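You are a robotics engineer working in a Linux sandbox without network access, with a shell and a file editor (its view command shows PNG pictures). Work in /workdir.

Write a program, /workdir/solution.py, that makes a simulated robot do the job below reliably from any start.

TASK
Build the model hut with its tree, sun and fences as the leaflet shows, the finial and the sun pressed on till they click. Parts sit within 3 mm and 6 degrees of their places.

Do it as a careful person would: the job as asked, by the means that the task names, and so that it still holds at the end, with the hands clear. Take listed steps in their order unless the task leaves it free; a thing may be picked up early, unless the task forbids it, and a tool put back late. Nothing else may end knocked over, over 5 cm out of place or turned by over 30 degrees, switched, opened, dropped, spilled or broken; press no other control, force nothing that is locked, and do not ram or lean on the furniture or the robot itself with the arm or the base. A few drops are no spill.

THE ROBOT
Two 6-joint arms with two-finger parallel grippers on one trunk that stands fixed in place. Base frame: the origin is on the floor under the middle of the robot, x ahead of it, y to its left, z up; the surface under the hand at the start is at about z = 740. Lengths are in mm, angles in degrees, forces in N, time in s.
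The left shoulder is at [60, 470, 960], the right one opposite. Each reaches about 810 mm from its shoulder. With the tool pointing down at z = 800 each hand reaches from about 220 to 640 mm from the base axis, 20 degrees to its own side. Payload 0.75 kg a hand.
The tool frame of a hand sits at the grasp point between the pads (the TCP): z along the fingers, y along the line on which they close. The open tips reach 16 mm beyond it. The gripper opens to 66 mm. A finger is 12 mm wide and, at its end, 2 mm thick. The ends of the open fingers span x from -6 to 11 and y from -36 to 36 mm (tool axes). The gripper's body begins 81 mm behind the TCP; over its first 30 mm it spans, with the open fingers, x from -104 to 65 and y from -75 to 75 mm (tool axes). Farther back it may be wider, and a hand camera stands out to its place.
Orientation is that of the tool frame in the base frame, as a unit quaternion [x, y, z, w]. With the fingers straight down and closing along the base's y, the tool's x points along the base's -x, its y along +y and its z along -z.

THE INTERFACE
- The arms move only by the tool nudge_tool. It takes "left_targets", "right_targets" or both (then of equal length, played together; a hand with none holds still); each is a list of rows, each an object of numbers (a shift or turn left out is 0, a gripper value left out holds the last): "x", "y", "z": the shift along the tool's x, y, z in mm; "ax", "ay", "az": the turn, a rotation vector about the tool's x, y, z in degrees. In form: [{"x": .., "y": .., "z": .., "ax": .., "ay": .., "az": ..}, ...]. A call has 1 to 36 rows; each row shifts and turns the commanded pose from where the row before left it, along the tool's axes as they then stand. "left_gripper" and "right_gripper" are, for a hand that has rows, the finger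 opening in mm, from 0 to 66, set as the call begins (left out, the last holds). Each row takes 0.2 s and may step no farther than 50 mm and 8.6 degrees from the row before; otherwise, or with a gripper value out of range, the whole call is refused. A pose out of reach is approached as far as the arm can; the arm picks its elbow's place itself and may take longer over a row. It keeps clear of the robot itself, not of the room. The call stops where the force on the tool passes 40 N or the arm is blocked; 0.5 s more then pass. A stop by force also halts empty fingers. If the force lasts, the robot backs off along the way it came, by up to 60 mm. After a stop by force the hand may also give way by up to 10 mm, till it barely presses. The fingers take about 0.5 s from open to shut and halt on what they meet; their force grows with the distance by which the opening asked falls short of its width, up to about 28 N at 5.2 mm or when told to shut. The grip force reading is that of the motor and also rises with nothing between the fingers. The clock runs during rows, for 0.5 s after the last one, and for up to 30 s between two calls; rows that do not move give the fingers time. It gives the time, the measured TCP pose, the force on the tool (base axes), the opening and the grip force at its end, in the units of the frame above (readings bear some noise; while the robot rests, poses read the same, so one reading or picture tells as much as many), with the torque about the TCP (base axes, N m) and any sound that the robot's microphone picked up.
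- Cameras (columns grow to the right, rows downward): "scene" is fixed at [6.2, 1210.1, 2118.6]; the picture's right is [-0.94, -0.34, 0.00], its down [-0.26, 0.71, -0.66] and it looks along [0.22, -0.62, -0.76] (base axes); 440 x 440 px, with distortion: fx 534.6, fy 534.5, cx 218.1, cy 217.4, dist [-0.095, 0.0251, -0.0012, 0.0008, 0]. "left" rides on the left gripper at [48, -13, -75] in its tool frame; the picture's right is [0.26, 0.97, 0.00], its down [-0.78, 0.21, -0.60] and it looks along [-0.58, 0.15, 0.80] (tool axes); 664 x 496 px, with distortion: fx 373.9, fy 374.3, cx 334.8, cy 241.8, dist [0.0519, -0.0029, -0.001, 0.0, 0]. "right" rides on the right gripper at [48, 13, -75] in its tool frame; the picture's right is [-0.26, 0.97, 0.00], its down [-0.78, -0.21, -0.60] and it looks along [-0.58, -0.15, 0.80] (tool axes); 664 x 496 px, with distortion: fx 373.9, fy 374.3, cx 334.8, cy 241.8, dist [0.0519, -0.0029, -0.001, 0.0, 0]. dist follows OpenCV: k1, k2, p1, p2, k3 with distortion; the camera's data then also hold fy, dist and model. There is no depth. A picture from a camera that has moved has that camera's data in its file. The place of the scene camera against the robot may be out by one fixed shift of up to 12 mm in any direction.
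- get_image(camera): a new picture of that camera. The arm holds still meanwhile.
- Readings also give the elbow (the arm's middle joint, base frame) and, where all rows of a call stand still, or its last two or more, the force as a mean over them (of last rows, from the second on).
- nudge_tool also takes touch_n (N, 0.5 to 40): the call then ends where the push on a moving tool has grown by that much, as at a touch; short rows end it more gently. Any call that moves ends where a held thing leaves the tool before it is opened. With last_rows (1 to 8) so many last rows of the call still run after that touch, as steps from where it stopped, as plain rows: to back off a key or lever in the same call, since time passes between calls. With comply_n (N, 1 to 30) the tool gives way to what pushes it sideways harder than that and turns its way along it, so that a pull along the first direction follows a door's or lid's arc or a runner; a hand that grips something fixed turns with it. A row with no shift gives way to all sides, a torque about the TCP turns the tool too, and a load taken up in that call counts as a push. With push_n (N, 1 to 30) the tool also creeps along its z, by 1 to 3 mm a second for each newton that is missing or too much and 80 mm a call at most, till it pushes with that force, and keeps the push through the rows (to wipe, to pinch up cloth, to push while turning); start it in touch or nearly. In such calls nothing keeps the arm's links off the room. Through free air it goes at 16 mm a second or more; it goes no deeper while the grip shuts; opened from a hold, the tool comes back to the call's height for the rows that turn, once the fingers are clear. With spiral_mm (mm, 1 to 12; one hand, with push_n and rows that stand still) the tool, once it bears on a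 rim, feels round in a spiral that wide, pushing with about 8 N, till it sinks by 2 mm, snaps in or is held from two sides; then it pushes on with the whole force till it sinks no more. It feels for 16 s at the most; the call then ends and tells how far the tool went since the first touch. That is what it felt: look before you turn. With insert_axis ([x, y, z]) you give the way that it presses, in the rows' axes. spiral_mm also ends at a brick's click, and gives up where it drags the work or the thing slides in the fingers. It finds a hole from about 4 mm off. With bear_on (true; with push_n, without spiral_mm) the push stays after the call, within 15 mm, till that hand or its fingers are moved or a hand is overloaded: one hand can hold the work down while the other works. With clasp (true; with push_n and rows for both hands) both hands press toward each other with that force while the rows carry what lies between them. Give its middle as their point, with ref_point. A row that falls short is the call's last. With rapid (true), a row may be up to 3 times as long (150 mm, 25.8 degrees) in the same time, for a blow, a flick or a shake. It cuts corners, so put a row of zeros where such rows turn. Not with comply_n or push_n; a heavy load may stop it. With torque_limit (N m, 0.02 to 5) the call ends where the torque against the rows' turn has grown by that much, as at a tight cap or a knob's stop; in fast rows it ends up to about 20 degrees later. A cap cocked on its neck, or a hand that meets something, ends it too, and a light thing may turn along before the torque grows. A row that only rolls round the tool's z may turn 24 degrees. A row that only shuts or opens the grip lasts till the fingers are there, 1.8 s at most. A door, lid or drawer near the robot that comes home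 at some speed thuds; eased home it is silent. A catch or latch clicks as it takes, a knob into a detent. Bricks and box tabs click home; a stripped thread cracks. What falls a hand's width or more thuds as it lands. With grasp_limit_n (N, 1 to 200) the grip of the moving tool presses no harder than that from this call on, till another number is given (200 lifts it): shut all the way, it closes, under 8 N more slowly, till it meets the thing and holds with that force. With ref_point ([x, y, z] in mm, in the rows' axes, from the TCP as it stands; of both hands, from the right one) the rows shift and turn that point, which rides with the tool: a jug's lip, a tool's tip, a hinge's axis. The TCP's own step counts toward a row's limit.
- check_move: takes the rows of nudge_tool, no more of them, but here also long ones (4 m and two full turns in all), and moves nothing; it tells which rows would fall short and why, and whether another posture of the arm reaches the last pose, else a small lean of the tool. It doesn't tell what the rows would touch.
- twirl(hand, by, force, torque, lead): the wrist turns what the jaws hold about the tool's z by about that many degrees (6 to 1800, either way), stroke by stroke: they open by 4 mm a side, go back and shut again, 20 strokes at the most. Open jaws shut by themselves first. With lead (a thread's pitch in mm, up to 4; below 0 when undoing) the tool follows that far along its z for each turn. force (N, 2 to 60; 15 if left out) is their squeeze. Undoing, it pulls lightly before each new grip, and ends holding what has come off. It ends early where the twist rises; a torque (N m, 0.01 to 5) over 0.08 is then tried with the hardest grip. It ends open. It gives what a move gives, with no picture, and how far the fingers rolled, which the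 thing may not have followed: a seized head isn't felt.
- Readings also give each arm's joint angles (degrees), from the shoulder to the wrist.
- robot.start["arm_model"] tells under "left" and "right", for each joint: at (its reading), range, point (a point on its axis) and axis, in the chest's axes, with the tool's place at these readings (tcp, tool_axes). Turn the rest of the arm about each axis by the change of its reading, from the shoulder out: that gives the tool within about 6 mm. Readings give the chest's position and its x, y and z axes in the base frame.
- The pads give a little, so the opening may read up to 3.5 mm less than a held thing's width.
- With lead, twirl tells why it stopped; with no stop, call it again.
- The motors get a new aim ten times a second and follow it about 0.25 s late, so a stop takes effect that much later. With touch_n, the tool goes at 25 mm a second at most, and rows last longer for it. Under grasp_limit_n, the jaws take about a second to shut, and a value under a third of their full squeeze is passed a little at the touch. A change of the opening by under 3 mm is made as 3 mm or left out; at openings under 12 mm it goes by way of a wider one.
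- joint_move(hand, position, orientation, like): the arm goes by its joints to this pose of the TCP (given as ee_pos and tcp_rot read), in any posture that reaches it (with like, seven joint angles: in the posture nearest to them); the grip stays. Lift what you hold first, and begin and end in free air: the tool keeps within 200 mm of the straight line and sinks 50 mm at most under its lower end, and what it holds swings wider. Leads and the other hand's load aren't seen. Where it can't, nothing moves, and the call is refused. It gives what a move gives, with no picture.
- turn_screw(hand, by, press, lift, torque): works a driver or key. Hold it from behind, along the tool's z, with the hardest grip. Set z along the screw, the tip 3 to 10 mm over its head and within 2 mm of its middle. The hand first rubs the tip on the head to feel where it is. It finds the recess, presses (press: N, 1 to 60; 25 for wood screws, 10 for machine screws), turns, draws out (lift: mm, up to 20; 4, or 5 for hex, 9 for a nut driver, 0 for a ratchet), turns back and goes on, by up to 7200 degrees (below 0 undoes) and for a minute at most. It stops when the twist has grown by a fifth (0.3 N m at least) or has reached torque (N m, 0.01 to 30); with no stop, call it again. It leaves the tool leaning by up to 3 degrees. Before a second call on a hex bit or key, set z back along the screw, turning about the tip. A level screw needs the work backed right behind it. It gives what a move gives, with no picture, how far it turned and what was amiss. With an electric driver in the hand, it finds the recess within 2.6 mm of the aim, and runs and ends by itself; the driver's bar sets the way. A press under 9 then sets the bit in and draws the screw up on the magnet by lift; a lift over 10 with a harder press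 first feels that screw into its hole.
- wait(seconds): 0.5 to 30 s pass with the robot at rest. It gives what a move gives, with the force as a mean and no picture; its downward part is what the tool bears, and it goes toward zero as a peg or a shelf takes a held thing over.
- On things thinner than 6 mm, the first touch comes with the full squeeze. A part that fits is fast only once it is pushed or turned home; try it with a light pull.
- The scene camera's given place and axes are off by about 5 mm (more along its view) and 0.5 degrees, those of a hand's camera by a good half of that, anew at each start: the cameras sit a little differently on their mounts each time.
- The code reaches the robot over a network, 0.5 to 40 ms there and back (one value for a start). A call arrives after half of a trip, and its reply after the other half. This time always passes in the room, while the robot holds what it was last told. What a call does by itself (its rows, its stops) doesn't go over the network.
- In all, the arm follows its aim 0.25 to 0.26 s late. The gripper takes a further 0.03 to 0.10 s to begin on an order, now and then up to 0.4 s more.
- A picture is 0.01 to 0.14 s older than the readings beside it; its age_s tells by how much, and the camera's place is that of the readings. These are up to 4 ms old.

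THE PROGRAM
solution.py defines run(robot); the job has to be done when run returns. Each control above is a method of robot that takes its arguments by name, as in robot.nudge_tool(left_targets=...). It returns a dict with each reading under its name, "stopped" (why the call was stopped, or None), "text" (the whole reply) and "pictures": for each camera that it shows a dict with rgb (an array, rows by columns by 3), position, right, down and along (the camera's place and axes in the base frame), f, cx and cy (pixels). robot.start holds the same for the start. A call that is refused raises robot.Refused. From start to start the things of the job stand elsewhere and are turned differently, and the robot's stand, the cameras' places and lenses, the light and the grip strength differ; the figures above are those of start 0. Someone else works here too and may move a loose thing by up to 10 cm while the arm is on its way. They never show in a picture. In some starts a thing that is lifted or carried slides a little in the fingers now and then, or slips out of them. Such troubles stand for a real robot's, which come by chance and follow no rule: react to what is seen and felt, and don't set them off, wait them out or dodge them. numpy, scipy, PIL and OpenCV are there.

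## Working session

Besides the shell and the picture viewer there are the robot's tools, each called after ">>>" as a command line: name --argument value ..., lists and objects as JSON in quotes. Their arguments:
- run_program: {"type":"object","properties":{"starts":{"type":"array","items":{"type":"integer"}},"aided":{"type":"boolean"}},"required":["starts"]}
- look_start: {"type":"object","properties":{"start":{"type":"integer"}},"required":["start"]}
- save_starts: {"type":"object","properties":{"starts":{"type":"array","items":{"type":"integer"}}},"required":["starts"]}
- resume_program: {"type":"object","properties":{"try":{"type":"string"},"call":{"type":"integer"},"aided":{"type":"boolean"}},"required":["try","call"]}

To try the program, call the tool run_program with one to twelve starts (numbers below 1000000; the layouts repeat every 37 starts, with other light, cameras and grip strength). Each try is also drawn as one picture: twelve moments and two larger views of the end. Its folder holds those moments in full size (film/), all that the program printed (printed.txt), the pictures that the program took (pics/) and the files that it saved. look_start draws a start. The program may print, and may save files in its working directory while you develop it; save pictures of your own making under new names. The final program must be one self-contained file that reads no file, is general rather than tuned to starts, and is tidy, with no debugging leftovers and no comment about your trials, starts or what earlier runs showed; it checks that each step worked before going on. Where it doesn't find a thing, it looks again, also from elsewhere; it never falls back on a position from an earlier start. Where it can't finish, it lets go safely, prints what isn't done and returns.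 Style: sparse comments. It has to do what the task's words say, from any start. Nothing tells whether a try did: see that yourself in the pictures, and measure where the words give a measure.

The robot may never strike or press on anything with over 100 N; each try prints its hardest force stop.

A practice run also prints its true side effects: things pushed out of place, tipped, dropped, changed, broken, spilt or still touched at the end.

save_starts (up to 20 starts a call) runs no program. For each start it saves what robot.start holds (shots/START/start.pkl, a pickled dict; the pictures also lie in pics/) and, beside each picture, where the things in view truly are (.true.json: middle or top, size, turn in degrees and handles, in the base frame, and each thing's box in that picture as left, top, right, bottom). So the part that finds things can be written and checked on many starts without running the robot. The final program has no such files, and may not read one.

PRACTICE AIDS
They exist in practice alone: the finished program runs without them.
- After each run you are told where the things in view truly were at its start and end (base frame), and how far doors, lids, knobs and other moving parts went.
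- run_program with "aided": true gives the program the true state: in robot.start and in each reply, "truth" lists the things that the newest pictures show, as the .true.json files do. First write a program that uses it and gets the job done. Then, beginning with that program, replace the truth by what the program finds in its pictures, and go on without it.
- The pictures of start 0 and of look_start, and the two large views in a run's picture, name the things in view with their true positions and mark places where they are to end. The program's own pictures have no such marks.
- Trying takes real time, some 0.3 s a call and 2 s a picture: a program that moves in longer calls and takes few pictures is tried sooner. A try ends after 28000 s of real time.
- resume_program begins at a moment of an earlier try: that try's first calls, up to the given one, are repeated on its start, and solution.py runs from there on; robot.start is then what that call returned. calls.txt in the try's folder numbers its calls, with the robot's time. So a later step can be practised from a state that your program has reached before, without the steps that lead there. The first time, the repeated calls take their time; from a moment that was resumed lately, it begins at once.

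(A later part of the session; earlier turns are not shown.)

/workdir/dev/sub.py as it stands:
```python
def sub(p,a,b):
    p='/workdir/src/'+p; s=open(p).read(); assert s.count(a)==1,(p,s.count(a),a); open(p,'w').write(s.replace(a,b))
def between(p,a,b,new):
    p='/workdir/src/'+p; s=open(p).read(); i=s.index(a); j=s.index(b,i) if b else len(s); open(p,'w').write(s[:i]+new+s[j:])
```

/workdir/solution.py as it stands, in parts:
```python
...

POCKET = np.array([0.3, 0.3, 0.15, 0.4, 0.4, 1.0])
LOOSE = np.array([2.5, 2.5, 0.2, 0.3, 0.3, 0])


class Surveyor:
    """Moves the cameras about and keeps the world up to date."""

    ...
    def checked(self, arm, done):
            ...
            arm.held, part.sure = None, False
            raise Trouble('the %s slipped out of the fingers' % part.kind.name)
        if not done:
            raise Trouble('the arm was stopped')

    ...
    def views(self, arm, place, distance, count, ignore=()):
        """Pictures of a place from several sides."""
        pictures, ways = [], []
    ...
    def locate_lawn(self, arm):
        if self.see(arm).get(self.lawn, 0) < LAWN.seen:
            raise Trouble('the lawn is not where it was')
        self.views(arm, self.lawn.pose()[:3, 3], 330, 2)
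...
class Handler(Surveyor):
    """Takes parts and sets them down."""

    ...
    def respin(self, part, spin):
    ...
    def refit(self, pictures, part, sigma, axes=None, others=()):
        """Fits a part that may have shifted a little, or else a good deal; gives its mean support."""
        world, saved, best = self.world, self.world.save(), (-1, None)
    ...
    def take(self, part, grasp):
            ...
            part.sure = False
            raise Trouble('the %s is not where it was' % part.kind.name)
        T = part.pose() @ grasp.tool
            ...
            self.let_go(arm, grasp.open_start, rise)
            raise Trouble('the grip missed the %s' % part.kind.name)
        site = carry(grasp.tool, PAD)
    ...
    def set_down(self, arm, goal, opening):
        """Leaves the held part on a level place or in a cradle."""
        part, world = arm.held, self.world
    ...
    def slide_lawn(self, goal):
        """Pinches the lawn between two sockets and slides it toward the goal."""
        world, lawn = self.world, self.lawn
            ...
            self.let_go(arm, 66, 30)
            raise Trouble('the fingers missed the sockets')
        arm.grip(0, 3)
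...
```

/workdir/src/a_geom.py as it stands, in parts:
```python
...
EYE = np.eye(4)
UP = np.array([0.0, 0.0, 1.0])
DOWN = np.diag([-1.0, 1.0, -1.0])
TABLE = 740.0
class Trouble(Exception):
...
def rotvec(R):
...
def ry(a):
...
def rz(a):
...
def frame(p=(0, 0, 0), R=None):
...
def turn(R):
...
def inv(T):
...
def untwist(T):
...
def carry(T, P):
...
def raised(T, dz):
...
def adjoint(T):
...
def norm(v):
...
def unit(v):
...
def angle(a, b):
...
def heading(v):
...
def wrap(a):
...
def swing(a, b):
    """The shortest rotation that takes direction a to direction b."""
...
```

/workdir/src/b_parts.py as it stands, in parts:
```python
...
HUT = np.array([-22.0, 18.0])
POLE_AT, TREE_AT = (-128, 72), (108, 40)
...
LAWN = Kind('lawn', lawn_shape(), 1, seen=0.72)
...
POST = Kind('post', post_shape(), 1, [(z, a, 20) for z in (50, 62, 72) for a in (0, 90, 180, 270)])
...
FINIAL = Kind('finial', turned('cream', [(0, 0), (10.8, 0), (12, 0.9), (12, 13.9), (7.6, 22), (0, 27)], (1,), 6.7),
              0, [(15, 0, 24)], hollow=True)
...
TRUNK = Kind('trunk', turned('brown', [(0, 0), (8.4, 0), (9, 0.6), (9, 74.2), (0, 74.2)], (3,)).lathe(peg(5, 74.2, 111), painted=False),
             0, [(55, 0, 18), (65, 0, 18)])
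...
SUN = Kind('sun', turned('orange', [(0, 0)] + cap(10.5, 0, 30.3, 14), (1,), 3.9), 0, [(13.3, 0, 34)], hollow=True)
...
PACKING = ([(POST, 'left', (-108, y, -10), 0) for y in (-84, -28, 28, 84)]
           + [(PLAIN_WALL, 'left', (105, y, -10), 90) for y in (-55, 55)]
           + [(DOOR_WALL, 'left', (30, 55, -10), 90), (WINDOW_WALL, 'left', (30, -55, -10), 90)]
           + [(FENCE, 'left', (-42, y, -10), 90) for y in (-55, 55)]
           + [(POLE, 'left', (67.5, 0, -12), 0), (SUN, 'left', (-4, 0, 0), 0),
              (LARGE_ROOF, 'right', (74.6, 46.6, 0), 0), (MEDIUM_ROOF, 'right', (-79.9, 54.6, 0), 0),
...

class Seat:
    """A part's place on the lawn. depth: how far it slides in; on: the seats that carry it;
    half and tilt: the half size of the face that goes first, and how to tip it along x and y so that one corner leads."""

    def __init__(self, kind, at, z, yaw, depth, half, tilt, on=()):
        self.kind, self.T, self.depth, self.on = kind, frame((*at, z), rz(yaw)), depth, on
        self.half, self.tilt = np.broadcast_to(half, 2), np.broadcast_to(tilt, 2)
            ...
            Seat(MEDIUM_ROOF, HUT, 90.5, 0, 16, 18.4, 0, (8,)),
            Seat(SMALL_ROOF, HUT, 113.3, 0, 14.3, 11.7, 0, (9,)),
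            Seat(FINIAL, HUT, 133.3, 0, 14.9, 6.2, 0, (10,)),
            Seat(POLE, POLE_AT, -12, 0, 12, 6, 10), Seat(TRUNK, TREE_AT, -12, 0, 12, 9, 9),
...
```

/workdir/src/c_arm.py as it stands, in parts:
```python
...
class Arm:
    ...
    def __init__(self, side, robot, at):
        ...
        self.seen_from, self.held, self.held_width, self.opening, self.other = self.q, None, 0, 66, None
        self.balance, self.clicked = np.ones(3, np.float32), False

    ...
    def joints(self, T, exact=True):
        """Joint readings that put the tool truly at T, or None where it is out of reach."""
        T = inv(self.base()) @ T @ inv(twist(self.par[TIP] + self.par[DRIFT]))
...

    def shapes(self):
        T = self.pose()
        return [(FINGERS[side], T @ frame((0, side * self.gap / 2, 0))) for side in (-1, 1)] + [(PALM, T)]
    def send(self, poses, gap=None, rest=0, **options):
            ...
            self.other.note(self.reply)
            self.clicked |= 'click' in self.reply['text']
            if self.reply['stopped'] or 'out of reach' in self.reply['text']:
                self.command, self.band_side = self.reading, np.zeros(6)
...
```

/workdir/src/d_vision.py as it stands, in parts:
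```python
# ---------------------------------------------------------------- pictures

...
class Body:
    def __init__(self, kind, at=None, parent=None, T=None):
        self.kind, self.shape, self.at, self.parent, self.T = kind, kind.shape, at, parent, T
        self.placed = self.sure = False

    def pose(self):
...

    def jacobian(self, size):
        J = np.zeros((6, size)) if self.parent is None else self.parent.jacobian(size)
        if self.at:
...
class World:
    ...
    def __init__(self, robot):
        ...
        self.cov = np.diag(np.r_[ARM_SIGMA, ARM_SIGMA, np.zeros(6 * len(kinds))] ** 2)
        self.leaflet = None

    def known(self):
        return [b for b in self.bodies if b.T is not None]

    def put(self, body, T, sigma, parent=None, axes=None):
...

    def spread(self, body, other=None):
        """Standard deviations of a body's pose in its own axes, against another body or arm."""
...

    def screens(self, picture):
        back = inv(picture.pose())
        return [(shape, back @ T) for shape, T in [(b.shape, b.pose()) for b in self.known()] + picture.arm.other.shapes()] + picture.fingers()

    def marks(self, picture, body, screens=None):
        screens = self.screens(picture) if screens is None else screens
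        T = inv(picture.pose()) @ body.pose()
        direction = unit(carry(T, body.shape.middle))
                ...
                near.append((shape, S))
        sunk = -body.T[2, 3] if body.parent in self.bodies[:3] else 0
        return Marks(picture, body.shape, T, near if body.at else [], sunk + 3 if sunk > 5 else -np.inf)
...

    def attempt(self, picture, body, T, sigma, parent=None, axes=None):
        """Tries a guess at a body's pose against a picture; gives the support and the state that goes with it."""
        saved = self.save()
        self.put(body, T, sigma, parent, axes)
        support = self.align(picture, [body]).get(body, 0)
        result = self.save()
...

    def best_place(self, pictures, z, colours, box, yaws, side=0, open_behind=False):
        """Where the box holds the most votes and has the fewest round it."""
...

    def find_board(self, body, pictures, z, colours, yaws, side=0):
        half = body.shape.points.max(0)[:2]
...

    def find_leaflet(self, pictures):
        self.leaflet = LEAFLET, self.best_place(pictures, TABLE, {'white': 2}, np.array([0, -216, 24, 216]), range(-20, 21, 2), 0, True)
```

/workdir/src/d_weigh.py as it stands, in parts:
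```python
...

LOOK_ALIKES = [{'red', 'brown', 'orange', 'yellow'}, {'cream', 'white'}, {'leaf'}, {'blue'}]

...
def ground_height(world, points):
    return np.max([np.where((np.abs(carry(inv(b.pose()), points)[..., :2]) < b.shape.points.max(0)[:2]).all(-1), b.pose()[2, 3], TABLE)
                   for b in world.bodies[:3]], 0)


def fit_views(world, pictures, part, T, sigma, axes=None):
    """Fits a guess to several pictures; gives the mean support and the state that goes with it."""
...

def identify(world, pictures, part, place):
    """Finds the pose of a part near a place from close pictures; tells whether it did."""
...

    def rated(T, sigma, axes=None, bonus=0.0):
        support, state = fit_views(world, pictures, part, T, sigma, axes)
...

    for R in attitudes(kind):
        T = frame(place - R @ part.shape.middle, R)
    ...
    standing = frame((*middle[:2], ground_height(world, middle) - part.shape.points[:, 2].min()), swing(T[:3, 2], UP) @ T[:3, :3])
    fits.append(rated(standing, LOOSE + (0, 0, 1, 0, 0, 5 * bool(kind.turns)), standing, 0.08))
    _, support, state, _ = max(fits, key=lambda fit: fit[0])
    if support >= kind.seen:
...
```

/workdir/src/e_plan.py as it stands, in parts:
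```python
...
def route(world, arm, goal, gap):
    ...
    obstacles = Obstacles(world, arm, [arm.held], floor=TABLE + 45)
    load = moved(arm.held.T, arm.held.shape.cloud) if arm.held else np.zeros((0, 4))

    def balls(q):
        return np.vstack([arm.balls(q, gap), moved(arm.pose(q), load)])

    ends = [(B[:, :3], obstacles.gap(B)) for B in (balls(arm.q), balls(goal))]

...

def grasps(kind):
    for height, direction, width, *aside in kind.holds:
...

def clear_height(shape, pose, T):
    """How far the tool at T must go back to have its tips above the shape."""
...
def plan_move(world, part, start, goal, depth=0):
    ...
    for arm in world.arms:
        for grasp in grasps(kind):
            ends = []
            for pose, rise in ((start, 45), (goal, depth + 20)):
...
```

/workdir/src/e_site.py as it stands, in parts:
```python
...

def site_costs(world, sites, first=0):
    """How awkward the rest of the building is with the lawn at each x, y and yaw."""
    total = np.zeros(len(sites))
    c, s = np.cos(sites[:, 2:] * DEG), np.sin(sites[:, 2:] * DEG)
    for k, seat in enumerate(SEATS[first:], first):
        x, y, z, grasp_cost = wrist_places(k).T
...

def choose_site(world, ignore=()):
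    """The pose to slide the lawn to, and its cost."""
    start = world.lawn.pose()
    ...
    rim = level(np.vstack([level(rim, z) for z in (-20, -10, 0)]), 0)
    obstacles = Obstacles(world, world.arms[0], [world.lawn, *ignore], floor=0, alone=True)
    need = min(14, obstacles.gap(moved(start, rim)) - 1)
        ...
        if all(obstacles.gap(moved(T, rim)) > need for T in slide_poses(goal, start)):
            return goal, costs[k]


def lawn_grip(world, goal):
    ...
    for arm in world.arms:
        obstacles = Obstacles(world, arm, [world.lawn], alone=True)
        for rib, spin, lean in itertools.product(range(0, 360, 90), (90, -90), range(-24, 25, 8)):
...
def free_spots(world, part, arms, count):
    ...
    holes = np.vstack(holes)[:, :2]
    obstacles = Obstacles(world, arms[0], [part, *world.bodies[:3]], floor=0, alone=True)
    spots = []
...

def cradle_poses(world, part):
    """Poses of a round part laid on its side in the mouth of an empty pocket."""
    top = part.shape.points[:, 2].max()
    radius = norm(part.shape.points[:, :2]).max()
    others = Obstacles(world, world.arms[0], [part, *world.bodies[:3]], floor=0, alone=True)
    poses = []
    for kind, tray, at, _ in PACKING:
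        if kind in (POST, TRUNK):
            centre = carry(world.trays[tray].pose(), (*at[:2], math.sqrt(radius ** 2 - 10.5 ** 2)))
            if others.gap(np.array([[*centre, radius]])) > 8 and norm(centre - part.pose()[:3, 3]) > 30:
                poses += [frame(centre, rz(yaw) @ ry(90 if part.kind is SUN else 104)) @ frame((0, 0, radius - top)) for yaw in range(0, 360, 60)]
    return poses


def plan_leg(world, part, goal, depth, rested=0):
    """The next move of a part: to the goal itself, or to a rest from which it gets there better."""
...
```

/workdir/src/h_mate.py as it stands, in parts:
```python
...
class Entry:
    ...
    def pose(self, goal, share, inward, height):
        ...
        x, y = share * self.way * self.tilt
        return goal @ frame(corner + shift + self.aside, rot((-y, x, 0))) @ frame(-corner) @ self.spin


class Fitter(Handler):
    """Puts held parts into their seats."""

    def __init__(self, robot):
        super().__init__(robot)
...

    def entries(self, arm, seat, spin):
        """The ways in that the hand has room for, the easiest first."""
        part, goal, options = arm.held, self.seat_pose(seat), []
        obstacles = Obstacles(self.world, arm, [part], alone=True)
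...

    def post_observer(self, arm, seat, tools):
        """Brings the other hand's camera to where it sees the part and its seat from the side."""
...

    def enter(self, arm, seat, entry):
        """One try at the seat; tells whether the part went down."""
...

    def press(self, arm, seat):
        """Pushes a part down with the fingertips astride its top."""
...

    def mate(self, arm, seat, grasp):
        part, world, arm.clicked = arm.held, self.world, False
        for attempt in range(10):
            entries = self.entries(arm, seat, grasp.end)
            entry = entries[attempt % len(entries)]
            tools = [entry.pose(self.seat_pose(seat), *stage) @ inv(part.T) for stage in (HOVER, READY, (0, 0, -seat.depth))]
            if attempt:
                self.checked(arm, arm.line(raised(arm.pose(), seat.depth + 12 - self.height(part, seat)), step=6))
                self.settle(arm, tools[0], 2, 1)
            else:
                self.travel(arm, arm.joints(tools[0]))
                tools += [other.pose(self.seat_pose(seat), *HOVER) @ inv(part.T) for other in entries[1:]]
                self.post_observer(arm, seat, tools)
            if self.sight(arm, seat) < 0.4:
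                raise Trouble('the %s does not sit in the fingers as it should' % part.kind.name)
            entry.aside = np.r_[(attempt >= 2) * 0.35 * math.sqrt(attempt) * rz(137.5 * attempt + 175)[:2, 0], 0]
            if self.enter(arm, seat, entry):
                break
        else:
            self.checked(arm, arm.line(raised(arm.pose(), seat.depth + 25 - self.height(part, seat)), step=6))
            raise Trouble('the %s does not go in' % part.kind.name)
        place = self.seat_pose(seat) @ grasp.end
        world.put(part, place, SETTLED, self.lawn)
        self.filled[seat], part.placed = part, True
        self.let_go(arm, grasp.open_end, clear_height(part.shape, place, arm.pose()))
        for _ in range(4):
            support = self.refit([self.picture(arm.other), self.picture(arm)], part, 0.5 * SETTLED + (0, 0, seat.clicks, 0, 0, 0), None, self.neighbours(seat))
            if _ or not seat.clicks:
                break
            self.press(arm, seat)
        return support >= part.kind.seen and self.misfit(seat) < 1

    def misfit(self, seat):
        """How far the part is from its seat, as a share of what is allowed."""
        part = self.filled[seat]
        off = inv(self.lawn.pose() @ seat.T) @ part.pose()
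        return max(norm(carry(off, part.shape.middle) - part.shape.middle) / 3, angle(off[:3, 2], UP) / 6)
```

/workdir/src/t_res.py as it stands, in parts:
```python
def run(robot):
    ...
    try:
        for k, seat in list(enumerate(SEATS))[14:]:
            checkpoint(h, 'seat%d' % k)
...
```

```bash
cd /workdir && cp -r src src_v1 && cd dev && python - <<'E'
from sub import *
# ---- arm
sub('c_arm.py',"self.balance, self.clicked = np.ones(3, np.float32), False","self.balance = np.ones(3, np.float32)")
sub('c_arm.py',"            self.clicked |= 'click' in self.reply['text']\n","")
sub('c_arm.py','''    def shapes(self):
        T = self.pose()''','''    def laden_balls(self, q=None, gap=None):
        balls = self.balls(q, gap)
        return np.vstack([balls, moved(self.pose(q) @ self.held.T, self.held.shape.cloud)]) if self.held else balls

    def shapes(self):
        T = self.pose()''')
# ---- parts
sub('b_parts.py',"Seat(FINIAL, HUT, 133.3, 0, 14.9, 6.2, 0, (10,))","Seat(FINIAL, HUT, 132.5, 0, 15.7, 6.2, 0, (10,))")
sub('b_parts.py',"0)])\n\n\n\n\nclass Seat","0)])\n\n\nclass Seat")
# ---- world
sub('d_vision.py',"        self.placed = self.sure = False\n","        self.sure = False\n")
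sub('d_vision.py','''    def jacobian(self, size):
        J = np.zeros((6, size)) if self.parent''','''    def middle(self):
        return carry(self.pose(), self.shape.middle)

    def misfit(self, T):
        """How far the body is from a pose, as a share of the 3 mm and 6 degrees that are allowed."""
        off = inv(T) @ self.pose()
        turned_by = min(norm(rotvec((off @ spin)[:3, :3])) for spin in self.kind.spins) if self.kind.turns else angle(off[:3, 2], UP)
        return max(norm(carry(off, self.shape.middle) - self.shape.middle) / 3, turned_by / 6)

    def jacobian(self, size):
        J = np.zeros((6, size)) if self.parent''')
sub('d_vision.py','''        self.leaflet = None

    def known(self):
        return [b for b in self.bodies if b.T is not None]
''','''        self.boards, self.leaflet, self.filled = self.bodies[:3], None, {}

    def known(self):
        return [b for b in self.bodies if b.T is not None]

    def loose(self):
        return [part for part in self.parts if part not in self.filled.values()]

    def carriers(self, seat):
        return [self.filled.get(SEATS[k]) for k in seat.on]

    def neighbours(self, seat):
        return [part for other, part in self.filled.items() if other is not seat and norm((other.T - seat.T)[:2, 3]) < 95]

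    def seat_pose(self, seat):
        """Where a seat is, going by the tops of the parts that carry it."""
        lawn = self.lawn.pose()
        if not seat.on:
            return lawn @ seat.T
        planned, found = [], []
        for k, carrier in zip(seat.on, self.carriers(seat)):
            top = (0, 0, carrier.shape.points[:, 2].max())
            planned.append(carry(SEATS[k].T, top))
            found.append(carry(inv(lawn) @ carrier.pose(), top))
        shift = np.mean(found, 0) - np.mean(planned, 0)
        yaw = wrap(heading(found[1] - found[0]) - heading(planned[1] - planned[0])) if len(seat.on) == 2 else 0
        return lawn @ frame(shift) @ seat.T @ turn(rz(yaw))

    def homes(self, part):
        """The free pockets and seats that could hold a part, each with the board that it belongs to."""
        homes = [(self.trays[tray].pose() @ frame(at, rz(yaw)), self.trays[tray]) for kind, tray, at, yaw in PACKING if kind is part.kind and at[2]]
        homes += [(self.seat_pose(seat), self.lawn) for seat in SEATS if seat.kind is part.kind and all(self.carriers(seat))]
        return [(T, board) for T, board in homes if not any(b.sure and b is not part and b.kind is part.kind and b.misfit(T) < 2 for b in self.parts)]
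''')
sub('d_vision.py','''        return [(shape, back @ T) for shape, T in [(b.shape, b.pose()) for b in self.known()] + picture.arm.other.shapes()] + picture.fingers()''',
'''        shapes = [(b.shape, b.pose()) for b in self.known() if b.sure or b in self.boards or b in bodies]
        return [(shape, back @ T) for shape, T in shapes + picture.arm.other.shapes()] + picture.fingers()''')
sub('d_vision.py',"    def screens(self, picture):","    def screens(self, picture, bodies):")
sub('d_vision.py','''    def marks(self, picture, body, screens=None):
        screens = self.screens(picture) if screens is None else screens
''','''    def marks(self, picture, body, screens):
''')
sub('d_vision.py',"screens = self.screens(picture)\n        found","screens = self.screens(picture, bodies)\n        found")
sub('d_vision.py',"body.parent in self.bodies[:3]","body.parent in self.boards")
between('d_vision.py',"    def find_board(","    def find_leaflet",'''    def find_board(self, board, pictures):
        if board is self.lawn:
            search = TABLE + 26, {'lawn': 2}, range(0, 180, 5), 0
        else:
            search = TABLE + 18, {'wood': 2, 'yellow': 1.2, 'red': 1.2, 'leaf': 1.2, 'brown': 0.6}, range(-30, 31, 3), pictures[0].arm.sign
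        half = board.shape.points.max(0)[:2]
        place = self.best_place(pictures, np.r_[-half, half], *search)
        guesses = [place, place @ turn(rz(180))] if board is self.lawn else [place]
        doubt = 8 + 3 * self.spread(Body(board.kind, None, pictures[0].arm, EYE))[3:].max()
        results = [self.attempt(picture, board, T, FLAT * (doubt, doubt, 0, 0, 0, 4)) for T in guesses for picture in pictures
                   if picture.inside(picture.project(T[None, :3, 3]), 20).all() and (board.T is None or T[:3, 0] @ board.T[:3, 0] > 0)]
        support, state = max(results, key=lambda r: r[0], default=(0, None))
        if support >= board.kind.seen:
            self.restore(state)

''')
sub('d_vision.py',"def best_place(self, pictures, z, colours, box, yaws, side=0, open_behind=False):","def best_place(self, pictures, box, z, colours, yaws, side, open_behind=False):")
sub('d_vision.py',"self.best_place(pictures, TABLE, {'white': 2}, np.array([0, -216, 24, 216]), range(-20, 21, 2), 0, True)","self.best_place(pictures, np.array([0, -216, 24, 216]), TABLE, {'white': 2}, range(-20, 21, 2), 0, True)")
sub('d_vision.py','''    def attempt(self, picture, body, T, sigma, parent=None, axes=None):''','''    def attempt(self, picture, body, T, sigma):''')
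sub('d_vision.py',"        self.put(body, T, sigma, parent, axes)\n        support = self.align","        self.put(body, T, sigma)\n        support = self.align")
# ---- identify
sub('d_weigh.py',"for b in world.bodies[:3]], 0)","for b in world.boards], 0)")
between('d_weigh.py',"def fit_views","def identify",'')
between('d_weigh.py',"    def rated(","    for R in attitudes",'''    def rated(T, sigma, board=None, bonus=0.0):
        saved = world.save()
        world.put(part, T, sigma, board, T if bonus else T @ frame(part.shape.middle))
        for picture in pictures:
            world.align(picture, [part])
        support = [marks.support(p, part.shape.colour) for p in pictures for _, marks, _ in world.sightings(p, [part])]
        support, state, T = np.mean(support) if len(support) > 1 else 0, world.save(), part.pose()
        world.restore(saved)
        return support + likeness(T) + bonus, support, state, T

''')
between('d_weigh.py',"    fits.append(rated(standing","    _, support, state",'''    fits.append(rated(standing, LOOSE + (0, 0, 1, 0, 0, 5 * bool(kind.turns)), None, 0.08))
    fits += [rated(T, 2 * POCKET, board, 0.16) for T, board in world.homes(part) if norm(carry(T, part.shape.middle) - middle) < 25]
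''')
sub('d_weigh.py',"LOOK_ALIKES = [","POCKET = np.array([0.3, 0.3, 0.15, 0.4, 0.4, 1.0])\nLOOSE = np.array([2.5, 2.5, 0.2, 0.3, 0.3, 0])\nLOOK_ALIKES = [")
# ---- planning
sub('e_plan.py','''    load = moved(arm.held.T, arm.held.shape.cloud) if arm.held else np.zeros((0, 4))

    def balls(q):
        return np.vstack([arm.balls(q, gap), moved(arm.pose(q), load)])
''','''
    def balls(q):
        return arm.laden_balls(q, gap)
''')
between('e_plan.py',"def grasps(kind):","def clear_height",'''def grasps(kind, lying=False):
    """A part that lies flat leaves room for the fingertips alone."""
    for height, direction, width, *aside in kind.holds:
        for lean, short in itertools.product(range(-170, 181, 10), (0, 5, 9) if lying else (0,)):
            tool = frame((sum(aside), 0, height), rz(direction) @ ry(-lean) @ DOWN) @ frame(-PAD - (0, 0, short))
            yield Grasp(tool, width, (height - kind.holds[0][0]) / 30 + ((lean - 5) / (35 if lean > 0 else 22)) ** 2 * (abs(lean) < 70)
                        + 6 * (abs(lean) >= 70) + short / 2)


''')
sub('e_plan.py',"        for grasp in grasps(kind):\n            ends","        for grasp in grasps(kind, abs(start[2, 2]) < 0.6):\n            ends")
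sub('e_site.py',"obstacles = Obstacles(world, arms[0], [part, *world.bodies[:3]], floor=0, alone=True)","obstacles = Obstacles(world, arms[0], [part, *world.boards], floor=0, alone=True)")
between('e_site.py',"def cradle_poses","def plan_leg",'''def cradle_poses(world, part):
    """Poses of a round part laid on its side in the mouth of an empty pocket."""
    height, _, width = part.kind.holds[0]
    others = Obstacles(world, world.arms[0], [part, *world.boards], floor=0, alone=True)
    poses = []
    for kind, tray, at, _ in PACKING:
        mouth = world.trays[tray].pose() @ frame((*at[:2], math.sqrt(width ** 2 / 4 - 100)))
        if kind in (POST, TRUNK) and others.gap(np.array([[*mouth[:3, 3], width / 2]])) > 8 and norm(mouth[:3, 3] - part.middle()) > 30:
            step = 90 if kind is POST and part.kind is not SUN else 45
            poses += [mouth @ turn(rz(yaw) @ ry(92)) @ frame((0, 0, -height)) for yaw in range(0, 360, step)]
    return poses


''')
sub('e_site.py',"def choose_site(world, ignore=()):\n    \"\"\"The pose to slide the lawn to, and its cost.\"\"\"","def choose_site(world):\n    \"\"\"The pose to slide the lawn to.\"\"\"")
sub('e_site.py',"[world.lawn, *ignore]","[world.lawn]")
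sub('e_site.py',"            return goal, costs[k]\n","            return goal\n    return start\n")
sub('e_site.py',"def site_costs(world, sites, first=0):\n    \"\"\"How awkward the rest of the building is","def site_costs(world, sites):\n    \"\"\"How awkward the building is")
sub('e_site.py',"enumerate(SEATS[first:], first)","enumerate(SEATS)")
E
cat > ../src/f_look.py <<'E'


# ---------------------------------------------------------------- looking

NUDGED = FLAT * (0.4, 0.4, 0, 0, 0, 0.15)
SETTLED = np.array([0.3, 0.3, 0.3, 0.5, 0.5, 1.0])
# Where each camera aims across the table, from how far, and with what tilt and roll.
OVERVIEW = {'left': [(70, 430, -5, 0), (70, 380, 0, -45), (240, 380, -20, 30), (400, 400, -25, 0), (400, 380, -15, 60), (560, 380, -20, -40)],
            'right': [(70, 400, 10, 0), (70, 340, 25, 45), (-100, 380, -10, -30), (-270, 400, -25, 0), (-270, 380, -15, -60), (-430, 380, -20, 40)]}


class Surveyor:
    """Moves the cameras about and keeps the world up to date."""

    def __init__(self, robot):
        self.robot, self.world = robot, World(robot)
        self.arms, self.lawn = self.world.arms, self.world.lawn
        self.rounds, self.random = 0, np.random.default_rng(1)

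    def picture(self, arm):
        picture = Picture(arm, self.robot.get_image(camera=arm.side)['pictures'][arm.side])
        arm.q = picture.q
        return picture

    def travel(self, arm, q, gap=None):
        if q is None:
            raise Trouble('out of reach')
        self.checked(arm, arm.sweep(route(self.world, arm, q, max(gap or 0, arm.gap)), gap=gap, rest=1))

    def reaches(self, arm, q):
        """Takes an empty hand to q if there is a way."""
        try:
            self.travel(arm, q, 66)
        except Trouble:
            return False
        return True

    def checked(self, arm, done):
        part = arm.held
        if part and arm.gap < 0.75 * arm.held_width - 1:
            arm.held = part.parent = part.T = None
            part.sure = False
            raise Trouble('the %s slipped out of the fingers' % part.kind.name)
        if not done:
            raise Trouble('the arm was stopped')

    def park(self, arm):
        q = arm.joints(frame((300, 470 * arm.sign, 1060), DOWN))
        if norm(q - arm.q) > 8:
            self.travel(arm, q)

    def overview(self, arm):
        """Pictures of an arm's half of the table, from other places each round."""
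        self.park(arm.other)
        pictures = []
        for view in OVERVIEW[arm.side]:
            x, y, distance, tilt, roll = (470, *view) + self.random.normal(0, (30, 25, 15, 5, 20)) * (self.rounds > 1)
            target = np.array([x, y, TABLE + 20])
            R = rz(heading(target - arm.shoulder)) @ ry(-tilt) @ DOWN @ rz(roll)
            gaze = unit(np.array([-0.5, 0.135 * arm.sign, 0.86]))
            if self.reaches(arm, arm.joints(frame(target - R @ (distance * gaze + arm.mount[:3, 3]), R))):
                pictures.append(self.picture(arm))
        if len(pictures) < 2:
            raise Trouble('the %s hand cannot look round' % arm.side)
        greys = np.vstack([p.table_colour() for p in pictures])
        arm.balance = np.median(greys / greys[:, 1:2], 0).astype(np.float32)
        for picture in pictures[:3]:
            self.world.see_fingers(picture)
        return pictures

    def locate(self, board, pictures):
        world = self.world
        if board.T is not None:
            world.loosen(board, 2 * NUDGED)
        if max(world.update(p, [board]).get(board, 0) for p in pictures) < board.kind.seen:
            world.find_board(board, pictures)
            for picture in pictures:
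                world.update(picture, [board])
        if board.T is None:
            raise Trouble('the %s is not in sight' % board.kind.name)

    def confirm(self, part, pictures):
        """Tells whether the pictures show a part where it is taken to be."""
        world, support = self.world, []
        for picture in pictures if part.T is not None else ():
            saved = world.save()
            world.loosen(part, SETTLED)
            support += world.align(picture, [part]).values()
            world.restore(saved)
        return bool(support) and np.sort(support)[-2:].mean() > part.kind.seen

    def survey(self):
        """Looks over the whole table, and closely at each part that is not where it is taken to be."""
        world, pictures = self.world, []
        self.rounds += 1
        self.park(self.arms[1])
        for arm in self.arms:
            taken = self.overview(arm)
            self.locate(self.lawn, taken[:3])
            self.locate(world.trays[arm.side], taken[1:])
            pictures += taken
        if world.leaflet is None:
            world.find_leaflet(pictures)
            for part, (_, side, at, yaw) in zip(world.parts, PACKING):
                world.put(part, world.trays[side].pose() @ frame(at, rz(yaw)), POCKET if at[2] else LOOSE, world.trays[side])
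                part.sure = True
        bearing = [carrier for seat in world.filled for carrier in world.carriers(seat)]
        missing = [part for part in world.parts if part not in bearing and not (part.sure and self.confirm(part, pictures))]
        for part in missing:
            part.sure = False
        for part in sorted(missing, key=lambda p: -p.shape.radius):
            self.search(part, pictures)

    def search(self, part, pictures):
        world = self.world
        leads = [place for _, place in likely_places(world, pictures, part)]
        if part.T is not None and all(norm(part.middle() - place) > 25 for place in leads):
            leads.insert(0 if part in world.filled.values() else 2, part.middle())
        if any(self.examine(part, place) for place in leads):
            world.filled = {seat: other for seat, other in world.filled.items() if other is not part}
        elif part in world.filled.values():
            part.sure = True
        else:
            part.parent = part.T = None

    def views(self, arm, place, distance, count, ignore=()):
        """Pictures of a place from several sides."""
        pictures, ways, liked = [], [], self.random.normal(0, 0.3, 3) * (self.rounds > 1)

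        def wish(way):
            return abs(way[2] - 0.8) + way @ liked + sum(4 * max(0, 1 - angle(way, w) / 65) for w in ways)

        for _ in range(count):
            q = viewpoint(self.world, arm, place, distance, wish, ignore)
            if q is None:
                break
            ways.append(unit(carry(arm.pose(q), arm.mount[:3, 3]) - place))
            if self.reaches(arm, q):
                pictures.append(self.picture(arm))
                self.world.update(pictures[-1], self.world.boards)
        return pictures

    def nearest_arm(self, place):
        arm = min(self.arms, key=lambda a: norm(a.shoulder - place))
        self.park(arm.other)
        return arm

    def examine(self, part, place):
        pictures = self.views(self.nearest_arm(place), place, 170 + part.shape.radius, 3, [part])
        part.sure = len(pictures) > 1 and identify(self.world, pictures, part, place)
        return part.sure

    def refit(self, pictures, part, sigma, axes=None, others=()):
        """Fits a part that may have shifted a little, or else a good deal; gives its mean support."""
        world, saved, best = self.world, self.world.save(), (-1, None)
        for widening in (1, 4, 10):
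            world.loosen(part, widening * sigma, axes)
            for board in world.boards:
                world.loosen(board, min(widening, 2.5) * NUDGED)
            for other in others:
                world.loosen(other, 0.4 * min(widening, 5) * SETTLED)
            support = [world.update(p, [*world.boards, part, *others]).get(part) for p in pictures]
            support = [s for s in support if s is not None] or [0]
            if np.mean(support) > best[0] + 0.008 * widening:
                best = np.mean(support), world.save()
            world.restore(saved)
            if min(support) > 0.75 or widening > 1 and best[0] > 0.75:
                break
        world.restore(best[1])
        return best[0]
E
cat > ../src/g_hand.py <<'E'


# ---------------------------------------------------------------- handling

IN_HAND = np.array([1.2, 0.5, 1.2, 1.2, 3.0, 1.2])
SLIDE = np.array([0.5, 0.1, 0.5, 0.3, 1.2, 0.3])
DRAG_LEAD = np.array([5, 3, 4, 4, 7, 22])


class Handler(Surveyor):
    """Takes parts and sets them down."""

    def settle(self, arm, T, within=0.6, tries=3):
        for _ in range(tries):
            self.checked(arm, arm.line(T, rest=1))
            if norm((arm.pose()[:3, 3] - T[:3, 3]) * (1, 1, 0.5)) < within:
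                break

    def see_held(self, arm, pictures=(), others=()):
        return self.refit([*pictures, self.picture(arm)], arm.held, SLIDE, arm.pose() @ frame(PAD), others)

    def close_on(self, part, grasp):
        arm, world = grasp.arm, self.world
        self.park(arm.other)
        world.respin(part, grasp.start)
        T = part.pose() @ grasp.tool
        rise = clear_height(part.shape, part.pose(), T)
        self.travel(arm, arm.joints(frame(backwards(T) * rise) @ T), grasp.open_start)
        if self.refit([self.picture(arm)], part, 0.3 * SETTLED) < part.kind.seen:
            part.sure = False
            raise Trouble('the %s is not where it was' % part.kind.name)
        T = part.pose() @ grasp.tool
        self.settle(arm, frame(backwards(T) * (rise - 8)) @ T, min(1.5, (grasp.open_start - grasp.width) / 7))
        self.checked(arm, arm.line(frame(backwards(T) * 3) @ T, step=7))
        self.settle(arm, T, 1.0, 2)
        hold = inv(arm.pose()) @ part.pose()
        arm.grip(0, 5)
        if not -4 < arm.gap - grasp.width < 2.5:
            part.sure = False
            self.let_go(arm, grasp.open_start, rise)
            raise Trouble('the grip missed the %s' % part.kind.name)
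        site = carry(grasp.tool, PAD)
        if part.kind.turns:
            hold = hold @ frame(site) @ turn(swing(hold[1, :3], grasp.tool[:3, 1]).T) @ frame(-site)
        hold[1, 3] -= carry(hold, site)[1]
        return hold

    def take(self, part, grasp):
        arm, hold = grasp.arm, self.close_on(part, grasp)
        arm.taken_from, T = part.pose(), arm.pose()
        self.world.put(part, T @ hold, IN_HAND, arm, T @ frame(PAD))
        arm.held, arm.held_width = part, arm.gap
        self.checked(arm, arm.trace([raised(T, h) for h in (2, 5, 9, 13, 19, 27, 35, 42)], rest=1))
        self.see_held(arm)

    def let_go(self, arm, opening, rise):
        arm.grip(opening, 4)
        arm.held, T = None, arm.pose()
        way = [frame(backwards(T) * h) @ T for h in np.r_[1, 3, np.linspace(7, rise, int(rise / 7))]]
        arm.trace([P for P in way if arm.joints(P) is not None] or [T], rest=1)

    def set_down(self, arm, goal, opening):
        """Leaves the held part on a level place or in a cradle."""
        part, world = arm.held, self.world
        self.travel(arm, arm.joints(raised(goal, 25) @ inv(part.T)))
        self.see_held(arm)
        self.settle(arm, raised(goal, 4) @ inv(part.T))
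        self.checked(arm, arm.line(raised(goal, -1.5) @ inv(part.T), step=1.5, rest=1, lead=0))
        rise = clear_height(part.shape, goal, arm.pose())
        place = frame(np.r_[part.pose()[:2, 3], goal[2, 3]], goal[:3, :3])
        world.put(part, place, (1, 1, 0.4, 0.3, 0.3, 2) if goal[2, 2] > 0.99 else (1, 1, 1, 6, 6, 0))
        self.let_go(arm, opening, rise)
        part.sure = self.refit([self.picture(arm)], part, 0.3 * SETTLED) >= part.kind.seen

    def withdraw(self, arm):
        """Goes straight up till the hand and its load are in free air."""
        obstacles = Obstacles(self.world, arm, [arm.held], alone=True)
        for _ in range(7):
            T = frame(20 * (UP if arm.held else backwards(arm.pose()))) @ arm.pose()
            if obstacles.gap(arm.laden_balls()) > 12 or arm.joints(T) is None:
                break
            arm.line(T, step=6, rest=1)
            self.checked(arm, True)

    def put_away(self, arm):
        """Leaves the held part on a free spot, or else where it came from."""
        part, world = arm.held, self.world
        self.see_held(arm)
        obstacles, options = Obstacles(world, arm, [part], alone=True), [(50, arm.taken_from, min(66, arm.held_width + 8))]
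        for rest, spin in itertools.product(resting_poses(world, part, [arm]), part.kind.spins):
            T = rest @ spin @ inv(part.T)
            cost = max(strain(arm, T), strain(arm, raised(T, 30)))
            if cost < min(option[0] for option in options) and T[2, 2] < -0.3:
                tight, opening = hand_room(obstacles, arm, T, arm.held_width, 40)
                options.append((cost + tight, rest @ spin, opening))
        self.set_down(arm, *min(options, key=lambda o: o[0])[1:])

    def slide_lawn(self, goal):
        """Pinches the lawn between two sockets and slides it toward the goal."""
        world, lawn = self.world, self.lawn
        grip = lawn_grip(world, goal)
        if grip is None:
            return
        arm, tool, goal = grip
        self.park(arm.other)
        self.travel(arm, arm.joints(raised(lawn.pose(), 35) @ tool), 66)
        if self.refit([self.picture(arm)], lawn, NUDGED) < LAWN.seen:
            raise Trouble('the lawn is not where it was')
        for aside in (0, 0, 1, -1):
            self.settle(arm, raised(lawn.pose(), 13) @ tool)
            world.update(self.picture(arm), world.boards)
            self.settle(arm, raised(lawn.pose(), 10) @ tool @ frame((0, aside, 0)), 0.4)
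            arm.line(raised(lawn.pose(), -1) @ tool @ frame((0, aside, 0)), step=2.5, rest=1, lead=0)
            if (arm.pose() @ inv(tool))[2, 3] < lawn.pose()[2, 3] + 3.5:
                break
        else:
            raise Trouble('the fingers missed the sockets')
        arm.grip(0, 3)
        lead = np.zeros(6)

        def dragged():
            T = arm.pose() @ inv(tool)
            return frame((*T[:2, 3], goal[2, 3]), rz(heading(T[:3, 0])))

        for _ in range(8 + len(slide_poses(lawn.pose(), goal))):
            poses = slide_poses(dragged(), goal)[1:4]
            if slide_length(dragged(), goal) < 6 or not arm.trace([P @ tool for P in poses], lead=lead):
                break
            lead = np.clip(lead + 0.6 * (arm.joints(poses[-1] @ tool) - arm.q), -DRAG_LEAD, DRAG_LEAD)
        arm.follow([arm.q] * 2, lead=lead / 2)
        arm.follow([arm.q] * 2, lead=0)
        world.put(lawn, dragged(), FLAT * 3)
        self.let_go(arm, 66, 45)
        if world.update(self.picture(arm), world.boards).get(lawn, 0) < LAWN.seen:
            raise Trouble('the lawn did not follow the hand')
        self.views(arm, lawn.pose()[:3, 3], 330, 2)
E
python - <<'E'
from sub import *
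sub('d_vision.py','''    def spread(self, body''','''    def respin(self, body, spin):
        """Turns a body's axes by a spin that leaves its looks the same."""
        body.T = body.T @ spin
        A = np.eye(self.size)
        A[body.at, body.at] = adjoint(inv(spin))
        self.cov = A @ self.cov @ A.T

    def spread(self, body''')
sub('c_arm.py',"self.balance = np.ones(3, np.float32)","self.balance, self.taken_from = np.ones(3, np.float32), None")
sub('e_site.py',"def choose_site(world):",'''def slide_length(start, goal):
    return norm(untwist(inv(start) @ goal) * (1, 1, 0, 0, 0, 2))


def choose_site(world):''')
between('h_mate.py',"class Fitter","    def entries",'''class Fitter(Handler):
    """Puts held parts into their seats."""

''')
between('h_mate.py',"    def post_observer","    def enter(",'''    def post_observer(self, arm, part, seat, tools):
        """Brings the other hand's camera to where it sees the part and its seat from the side."""
        goal = self.world.seat_pose(seat)
        target = carry(goal, (0, 0, seat.depth + 10))
        own = unit(carry(arm.pose(), arm.mount[:3, 3]) - target)
        facing = goal[:3, 1] * (part.kind.turns == 2)

        def wish(way):
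            square = abs(way @ facing)
            return 3 * (way @ own) ** 2 + 4 * (way[2] - 0.45) ** 2 + 6 * max(0, square - 0.8, facing.any() * 0.4 - square)

        reserved = [arm.balls(arm.joints(T))[::3] + (0, 0, 0, 15) for T in tools if arm.joints(T) is not None]
        for distance in (170, 220, 280):
            q = viewpoint(self.world, arm.other, target, distance + 0.4 * part.shape.radius, wish, [part, *self.world.carriers(seat)], reserved)
            if self.reaches(arm.other, q):
                break

    def height(self, part, seat):
        return carry(inv(self.world.seat_pose(seat)), part.pose()[:3, 3])[2]

''')
between('h_mate.py',"    def press(",None,'''    def mate(self, arm, seat, grasp):
        part, world = arm.held, self.world
        for attempt in range(10):
            entries = self.entries(arm, seat, grasp.end)
            entry, goal = entries[attempt % len(entries)], world.seat_pose(seat)
            tools = [entry.pose(goal, *stage) @ inv(part.T) for stage in (HOVER, READY, (0, 0, -seat.depth))]
            if attempt:
                self.checked(arm, arm.line(raised(arm.pose(), seat.depth + 12 - self.height(part, seat)), step=6))
                self.settle(arm, tools[0], 2, 1)
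            else:
                self.travel(arm, arm.joints(tools[0]))
                self.post_observer(arm, part, seat, tools + [other.pose(goal, *HOVER) @ inv(part.T) for other in entries[1:]])
            if self.see_held(arm, [self.picture(arm.other)], world.neighbours(seat)) < 0.4:
                raise Trouble('the %s does not sit in the fingers as it should' % part.kind.name)
            entry.aside = np.r_[(attempt >= 2) * 0.35 * math.sqrt(attempt) * rz(137.5 * attempt + 175)[:2, 0], 0]
            if self.enter(arm, seat, entry):
                break
        else:
            raise Trouble('the %s does not go in' % part.kind.name)
        place = world.seat_pose(seat) @ grasp.end
        world.put(part, raised(place, seat.clicks), SETTLED, self.lawn)
        self.let_go(arm, grasp.open_end, clear_height(part.shape, place, arm.pose()))
        part.sure = self.gauge(arm, part, seat) >= part.kind.seen
        if not self.adopt(seat):
            raise Trouble('the %s does not sit right' % part.kind.name)

    def gauge(self, arm, part, seat):
        pictures = [self.picture(arm.other), self.picture(arm)]
        return self.refit(pictures, part, 0.5 * SETTLED + seat.clicks * np.array([0.6, 0.6, 1, 0, 0, 0]), None, self.world.neighbours(seat))

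    def adopt(self, seat):
        """Counts a seat as filled if a part is known to sit in it."""
        world = self.world
        for part in world.loose():
            if part.kind is seat.kind and part.sure and seat not in world.filled and part.misfit(world.seat_pose(seat)) < 1 + seat.clicks:
                world.filled[seat] = part
                if part.parent is not self.lawn:
                    world.put(part, part.pose(), SETTLED, self.lawn)
        return seat in world.filled

    def press_pose(self, part, opening):
        """The arm and the tool pose that set the fingertips astride a part's top, as near to upright as may be."""
        top, options = carry(part.pose(), (0, 0, part.shape.points[:, 2].max() - 1.8)), []
        for arm in self.arms:
            obstacles = Obstacles(self.world, arm, [part], alone=True)
            for yaw, lean in itertools.product(range(-90, 91, 30), range(-60, 61, 5)):
                R = rz(heading(top - arm.shoulder) + yaw) @ ry(lean) @ DOWN
                T = frame(top - R @ (3.5 - np.clip(16 * R[2, 0], -4.5, 4.5), 0, FINGER_TIP), R)
                cost = strain(arm, raised(T, 22)) + (lean / 12) ** 2 + abs(yaw) / 90
                if cost < np.inf and obstacles.gap(moved(raised(T, -5), hand_balls(opening))) > 2:
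                    options.append((cost, arm, T))
        if not options:
            raise Trouble('no way to press the %s' % part.kind.name)
        return min(options, key=lambda o: o[0])[1:]

    def press(self, arm, T, firmness):
        """Pushes straight down from T, harder and harder, and steers against any drift to the side."""
        self.settle(arm, raised(T, 7))
        self.checked(arm, arm.line(T, step=2, lead=0))
        sideways, firm = np.zeros(3), 0
        for force in range(6, 70, 4):
            lead = arm.lead_for(sideways - force * UP)
            done = arm.trace([T] * 2, lead=lead, rest=2)
            miss = (T - arm.pose())[:3, 3]
            sideways += miss * (1, 1, 0)
            firm += arm.reply.get(arm.side + '_mean force', UP)[2] > firmness
            if not done or firm == 2 or norm(miss) > 8:
                break
        arm.follow([arm.q], lead=lead / 2)
        for _ in range(2):
            if arm.line(raised(T, 22), step=5, rest=1):
                break

    def lock(self, seat):
        """Presses a part till it is seen to have snapped down."""
        part = self.world.filled[seat]
        opening = 0.6 * part.kind.holds[0][2] - 8.5
        for firmness in (24, 28, 32):
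            arm, T = self.press_pose(part, opening)
            if norm(arm.pose()[:3, 3] - T[:3, 3]) > 100:
                self.park(arm.other)
            self.travel(arm, arm.joints(raised(T, 22)), opening)
            self.post_observer(arm, part, seat, [T])
            self.gauge(arm, part, seat)
            before = self.height(part, seat)
            top = carry(part.pose(), (0, 0, part.shape.points[:, 2].max() - 1.8))
            self.press(arm, frame(top - T[:3, :3] @ (3.5 - np.clip(16 * T[2, 0], -4.5, 4.5), 0, FINGER_TIP), T[:3, :3]), firmness)
            if self.gauge(arm, part, seat) < part.kind.seen:
                raise Trouble('the %s is gone from its seat' % part.kind.name)
            if self.height(part, seat) < max(0.3, min(before - 0.6, 1)):
                return True
        return False
''')
import re
p='/workdir/src/h_mate.py'; s=open(p).read().replace('self.seat_pose(','self.world.seat_pose('); open(p,'w').write(s)
E
cat > ../src/i_job.py <<'E'


# ---------------------------------------------------------------- the job

class Builder(Fitter):
    def __init__(self, robot):
        super().__init__(robot)
        self.lawn_moves, self.locked = 0, {}

    def bring_lawn(self):
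        goal = choose_site(self.world)
        while self.lawn_moves < 5 and slide_length(self.lawn.pose(), goal) > 15:
            self.lawn_moves += 1
            self.slide_lawn(goal)
        self.lawn_moves = 5

    def fill(self, seat):
        world = self.world
        self.locked.pop(seat, None)
        part = min((p for p in world.loose() if p.kind is seat.kind),
                   key=lambda p: (p.T is None, p.T is not None and p.parent is not None))
        for leg in range(5):
            if part.T is None or (part.kind.hollow or not part.sure) and not self.examine(part, part.middle()):
                raise Trouble('the %s is not to be seen' % part.kind.name)
            goal = world.seat_pose(seat)
            grasp = plan_leg(world, part, goal, seat.depth, leg)
            if grasp is None:
                part.sure = False
                raise Trouble('no way to take the %s' % part.kind.name)
            self.take(part, grasp)
            if grasp.goal is goal:
                return self.mate(grasp.arm, seat, grasp)
            self.set_down(grasp.arm, grasp.goal @ grasp.end, grasp.open_end)
        raise Trouble('the %s cannot be brought to its seat' % part.kind.name)

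    def inspect(self):
        """Measures the finished model from several sides."""
        world = self.world
        for at, z in ((HUT, 70), (POLE_AT, 90), (TREE_AT, 60), ((HUT[0], -80), 25)):
            place = carry(self.lawn.pose(), (*at, z))
            for picture in self.views(self.nearest_arm(place), place, 260, 2):
                for part in world.parts:
                    world.loosen(part, 0.5 * SETTLED)
                world.update(picture, [self.lawn, *world.parts])

    def clear_hands(self):
        for arm in self.arms:
            self.withdraw(arm)
        for arm in self.arms:
            if arm.held:
                self.park(arm.other)
                self.put_away(arm)

    def build(self):
        self.clear_hands()
        self.survey()
        if not self.world.filled and self.lawn_moves < 5:
            self.bring_lawn()
        for seat in SEATS:
            if not self.adopt(seat):
                self.fill(seat)
            if seat.clicks and seat not in self.locked:
                self.locked[seat] = self.lock(seat)
        self.inspect()

    def finish(self):
        for arm in self.arms:
            try:
                self.withdraw(arm)
                if arm.held:
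                    arm.send([raised(arm.command, -300)], touch_n=12)
                    self.let_go(arm, min(66, arm.gap + 12), 50)
                self.park(arm)
            except Trouble as trouble:
                print('The %s hand stays where it is: %s.' % (arm.side, trouble))

    def report(self):
        world, faults = self.world, []
        for seat in SEATS:
            if seat not in world.filled:
                faults.append('a %s is not in place' % seat.kind.name)
            elif world.filled[seat].misfit(self.lawn.pose() @ seat.T) > 1:
                faults.append('a %s sits askew' % seat.kind.name)
            elif seat.clicks and not self.locked.get(seat):
                faults.append('the %s was not seen to click' % seat.kind.name)
        print('Not done: %s.' % '; '.join(faults) if faults else 'The model is built.')


def run(robot):
    builder, setbacks = Builder(robot), []
    while len(setbacks) < 20 and setbacks.count(len(builder.world.filled)) < 6:
        try:
            builder.build()
            break
        except (Trouble, robot.Refused) as trouble:
            print('Looking again: %s.' % trouble)
            setbacks.append(len(builder.world.filled))
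    builder.finish()
    builder.report()
E
grep -n "mean force\|mean_force" -r ../runs/01[5-9]*/log.txt ../runs/01[5-9]*/printed.txt ../src/t_exp.py | head -3
```

```text
../runs/017_start0/log.txt:6:left_mean force: [-0.9, 1.11, -6.06]
../runs/017_start0/log.txt:15:right_mean force: [-0.05, 0.08, 0.27]
../runs/017_start0/log.txt:32:left_mean force: [0.18, 0.37, 13.01]
```

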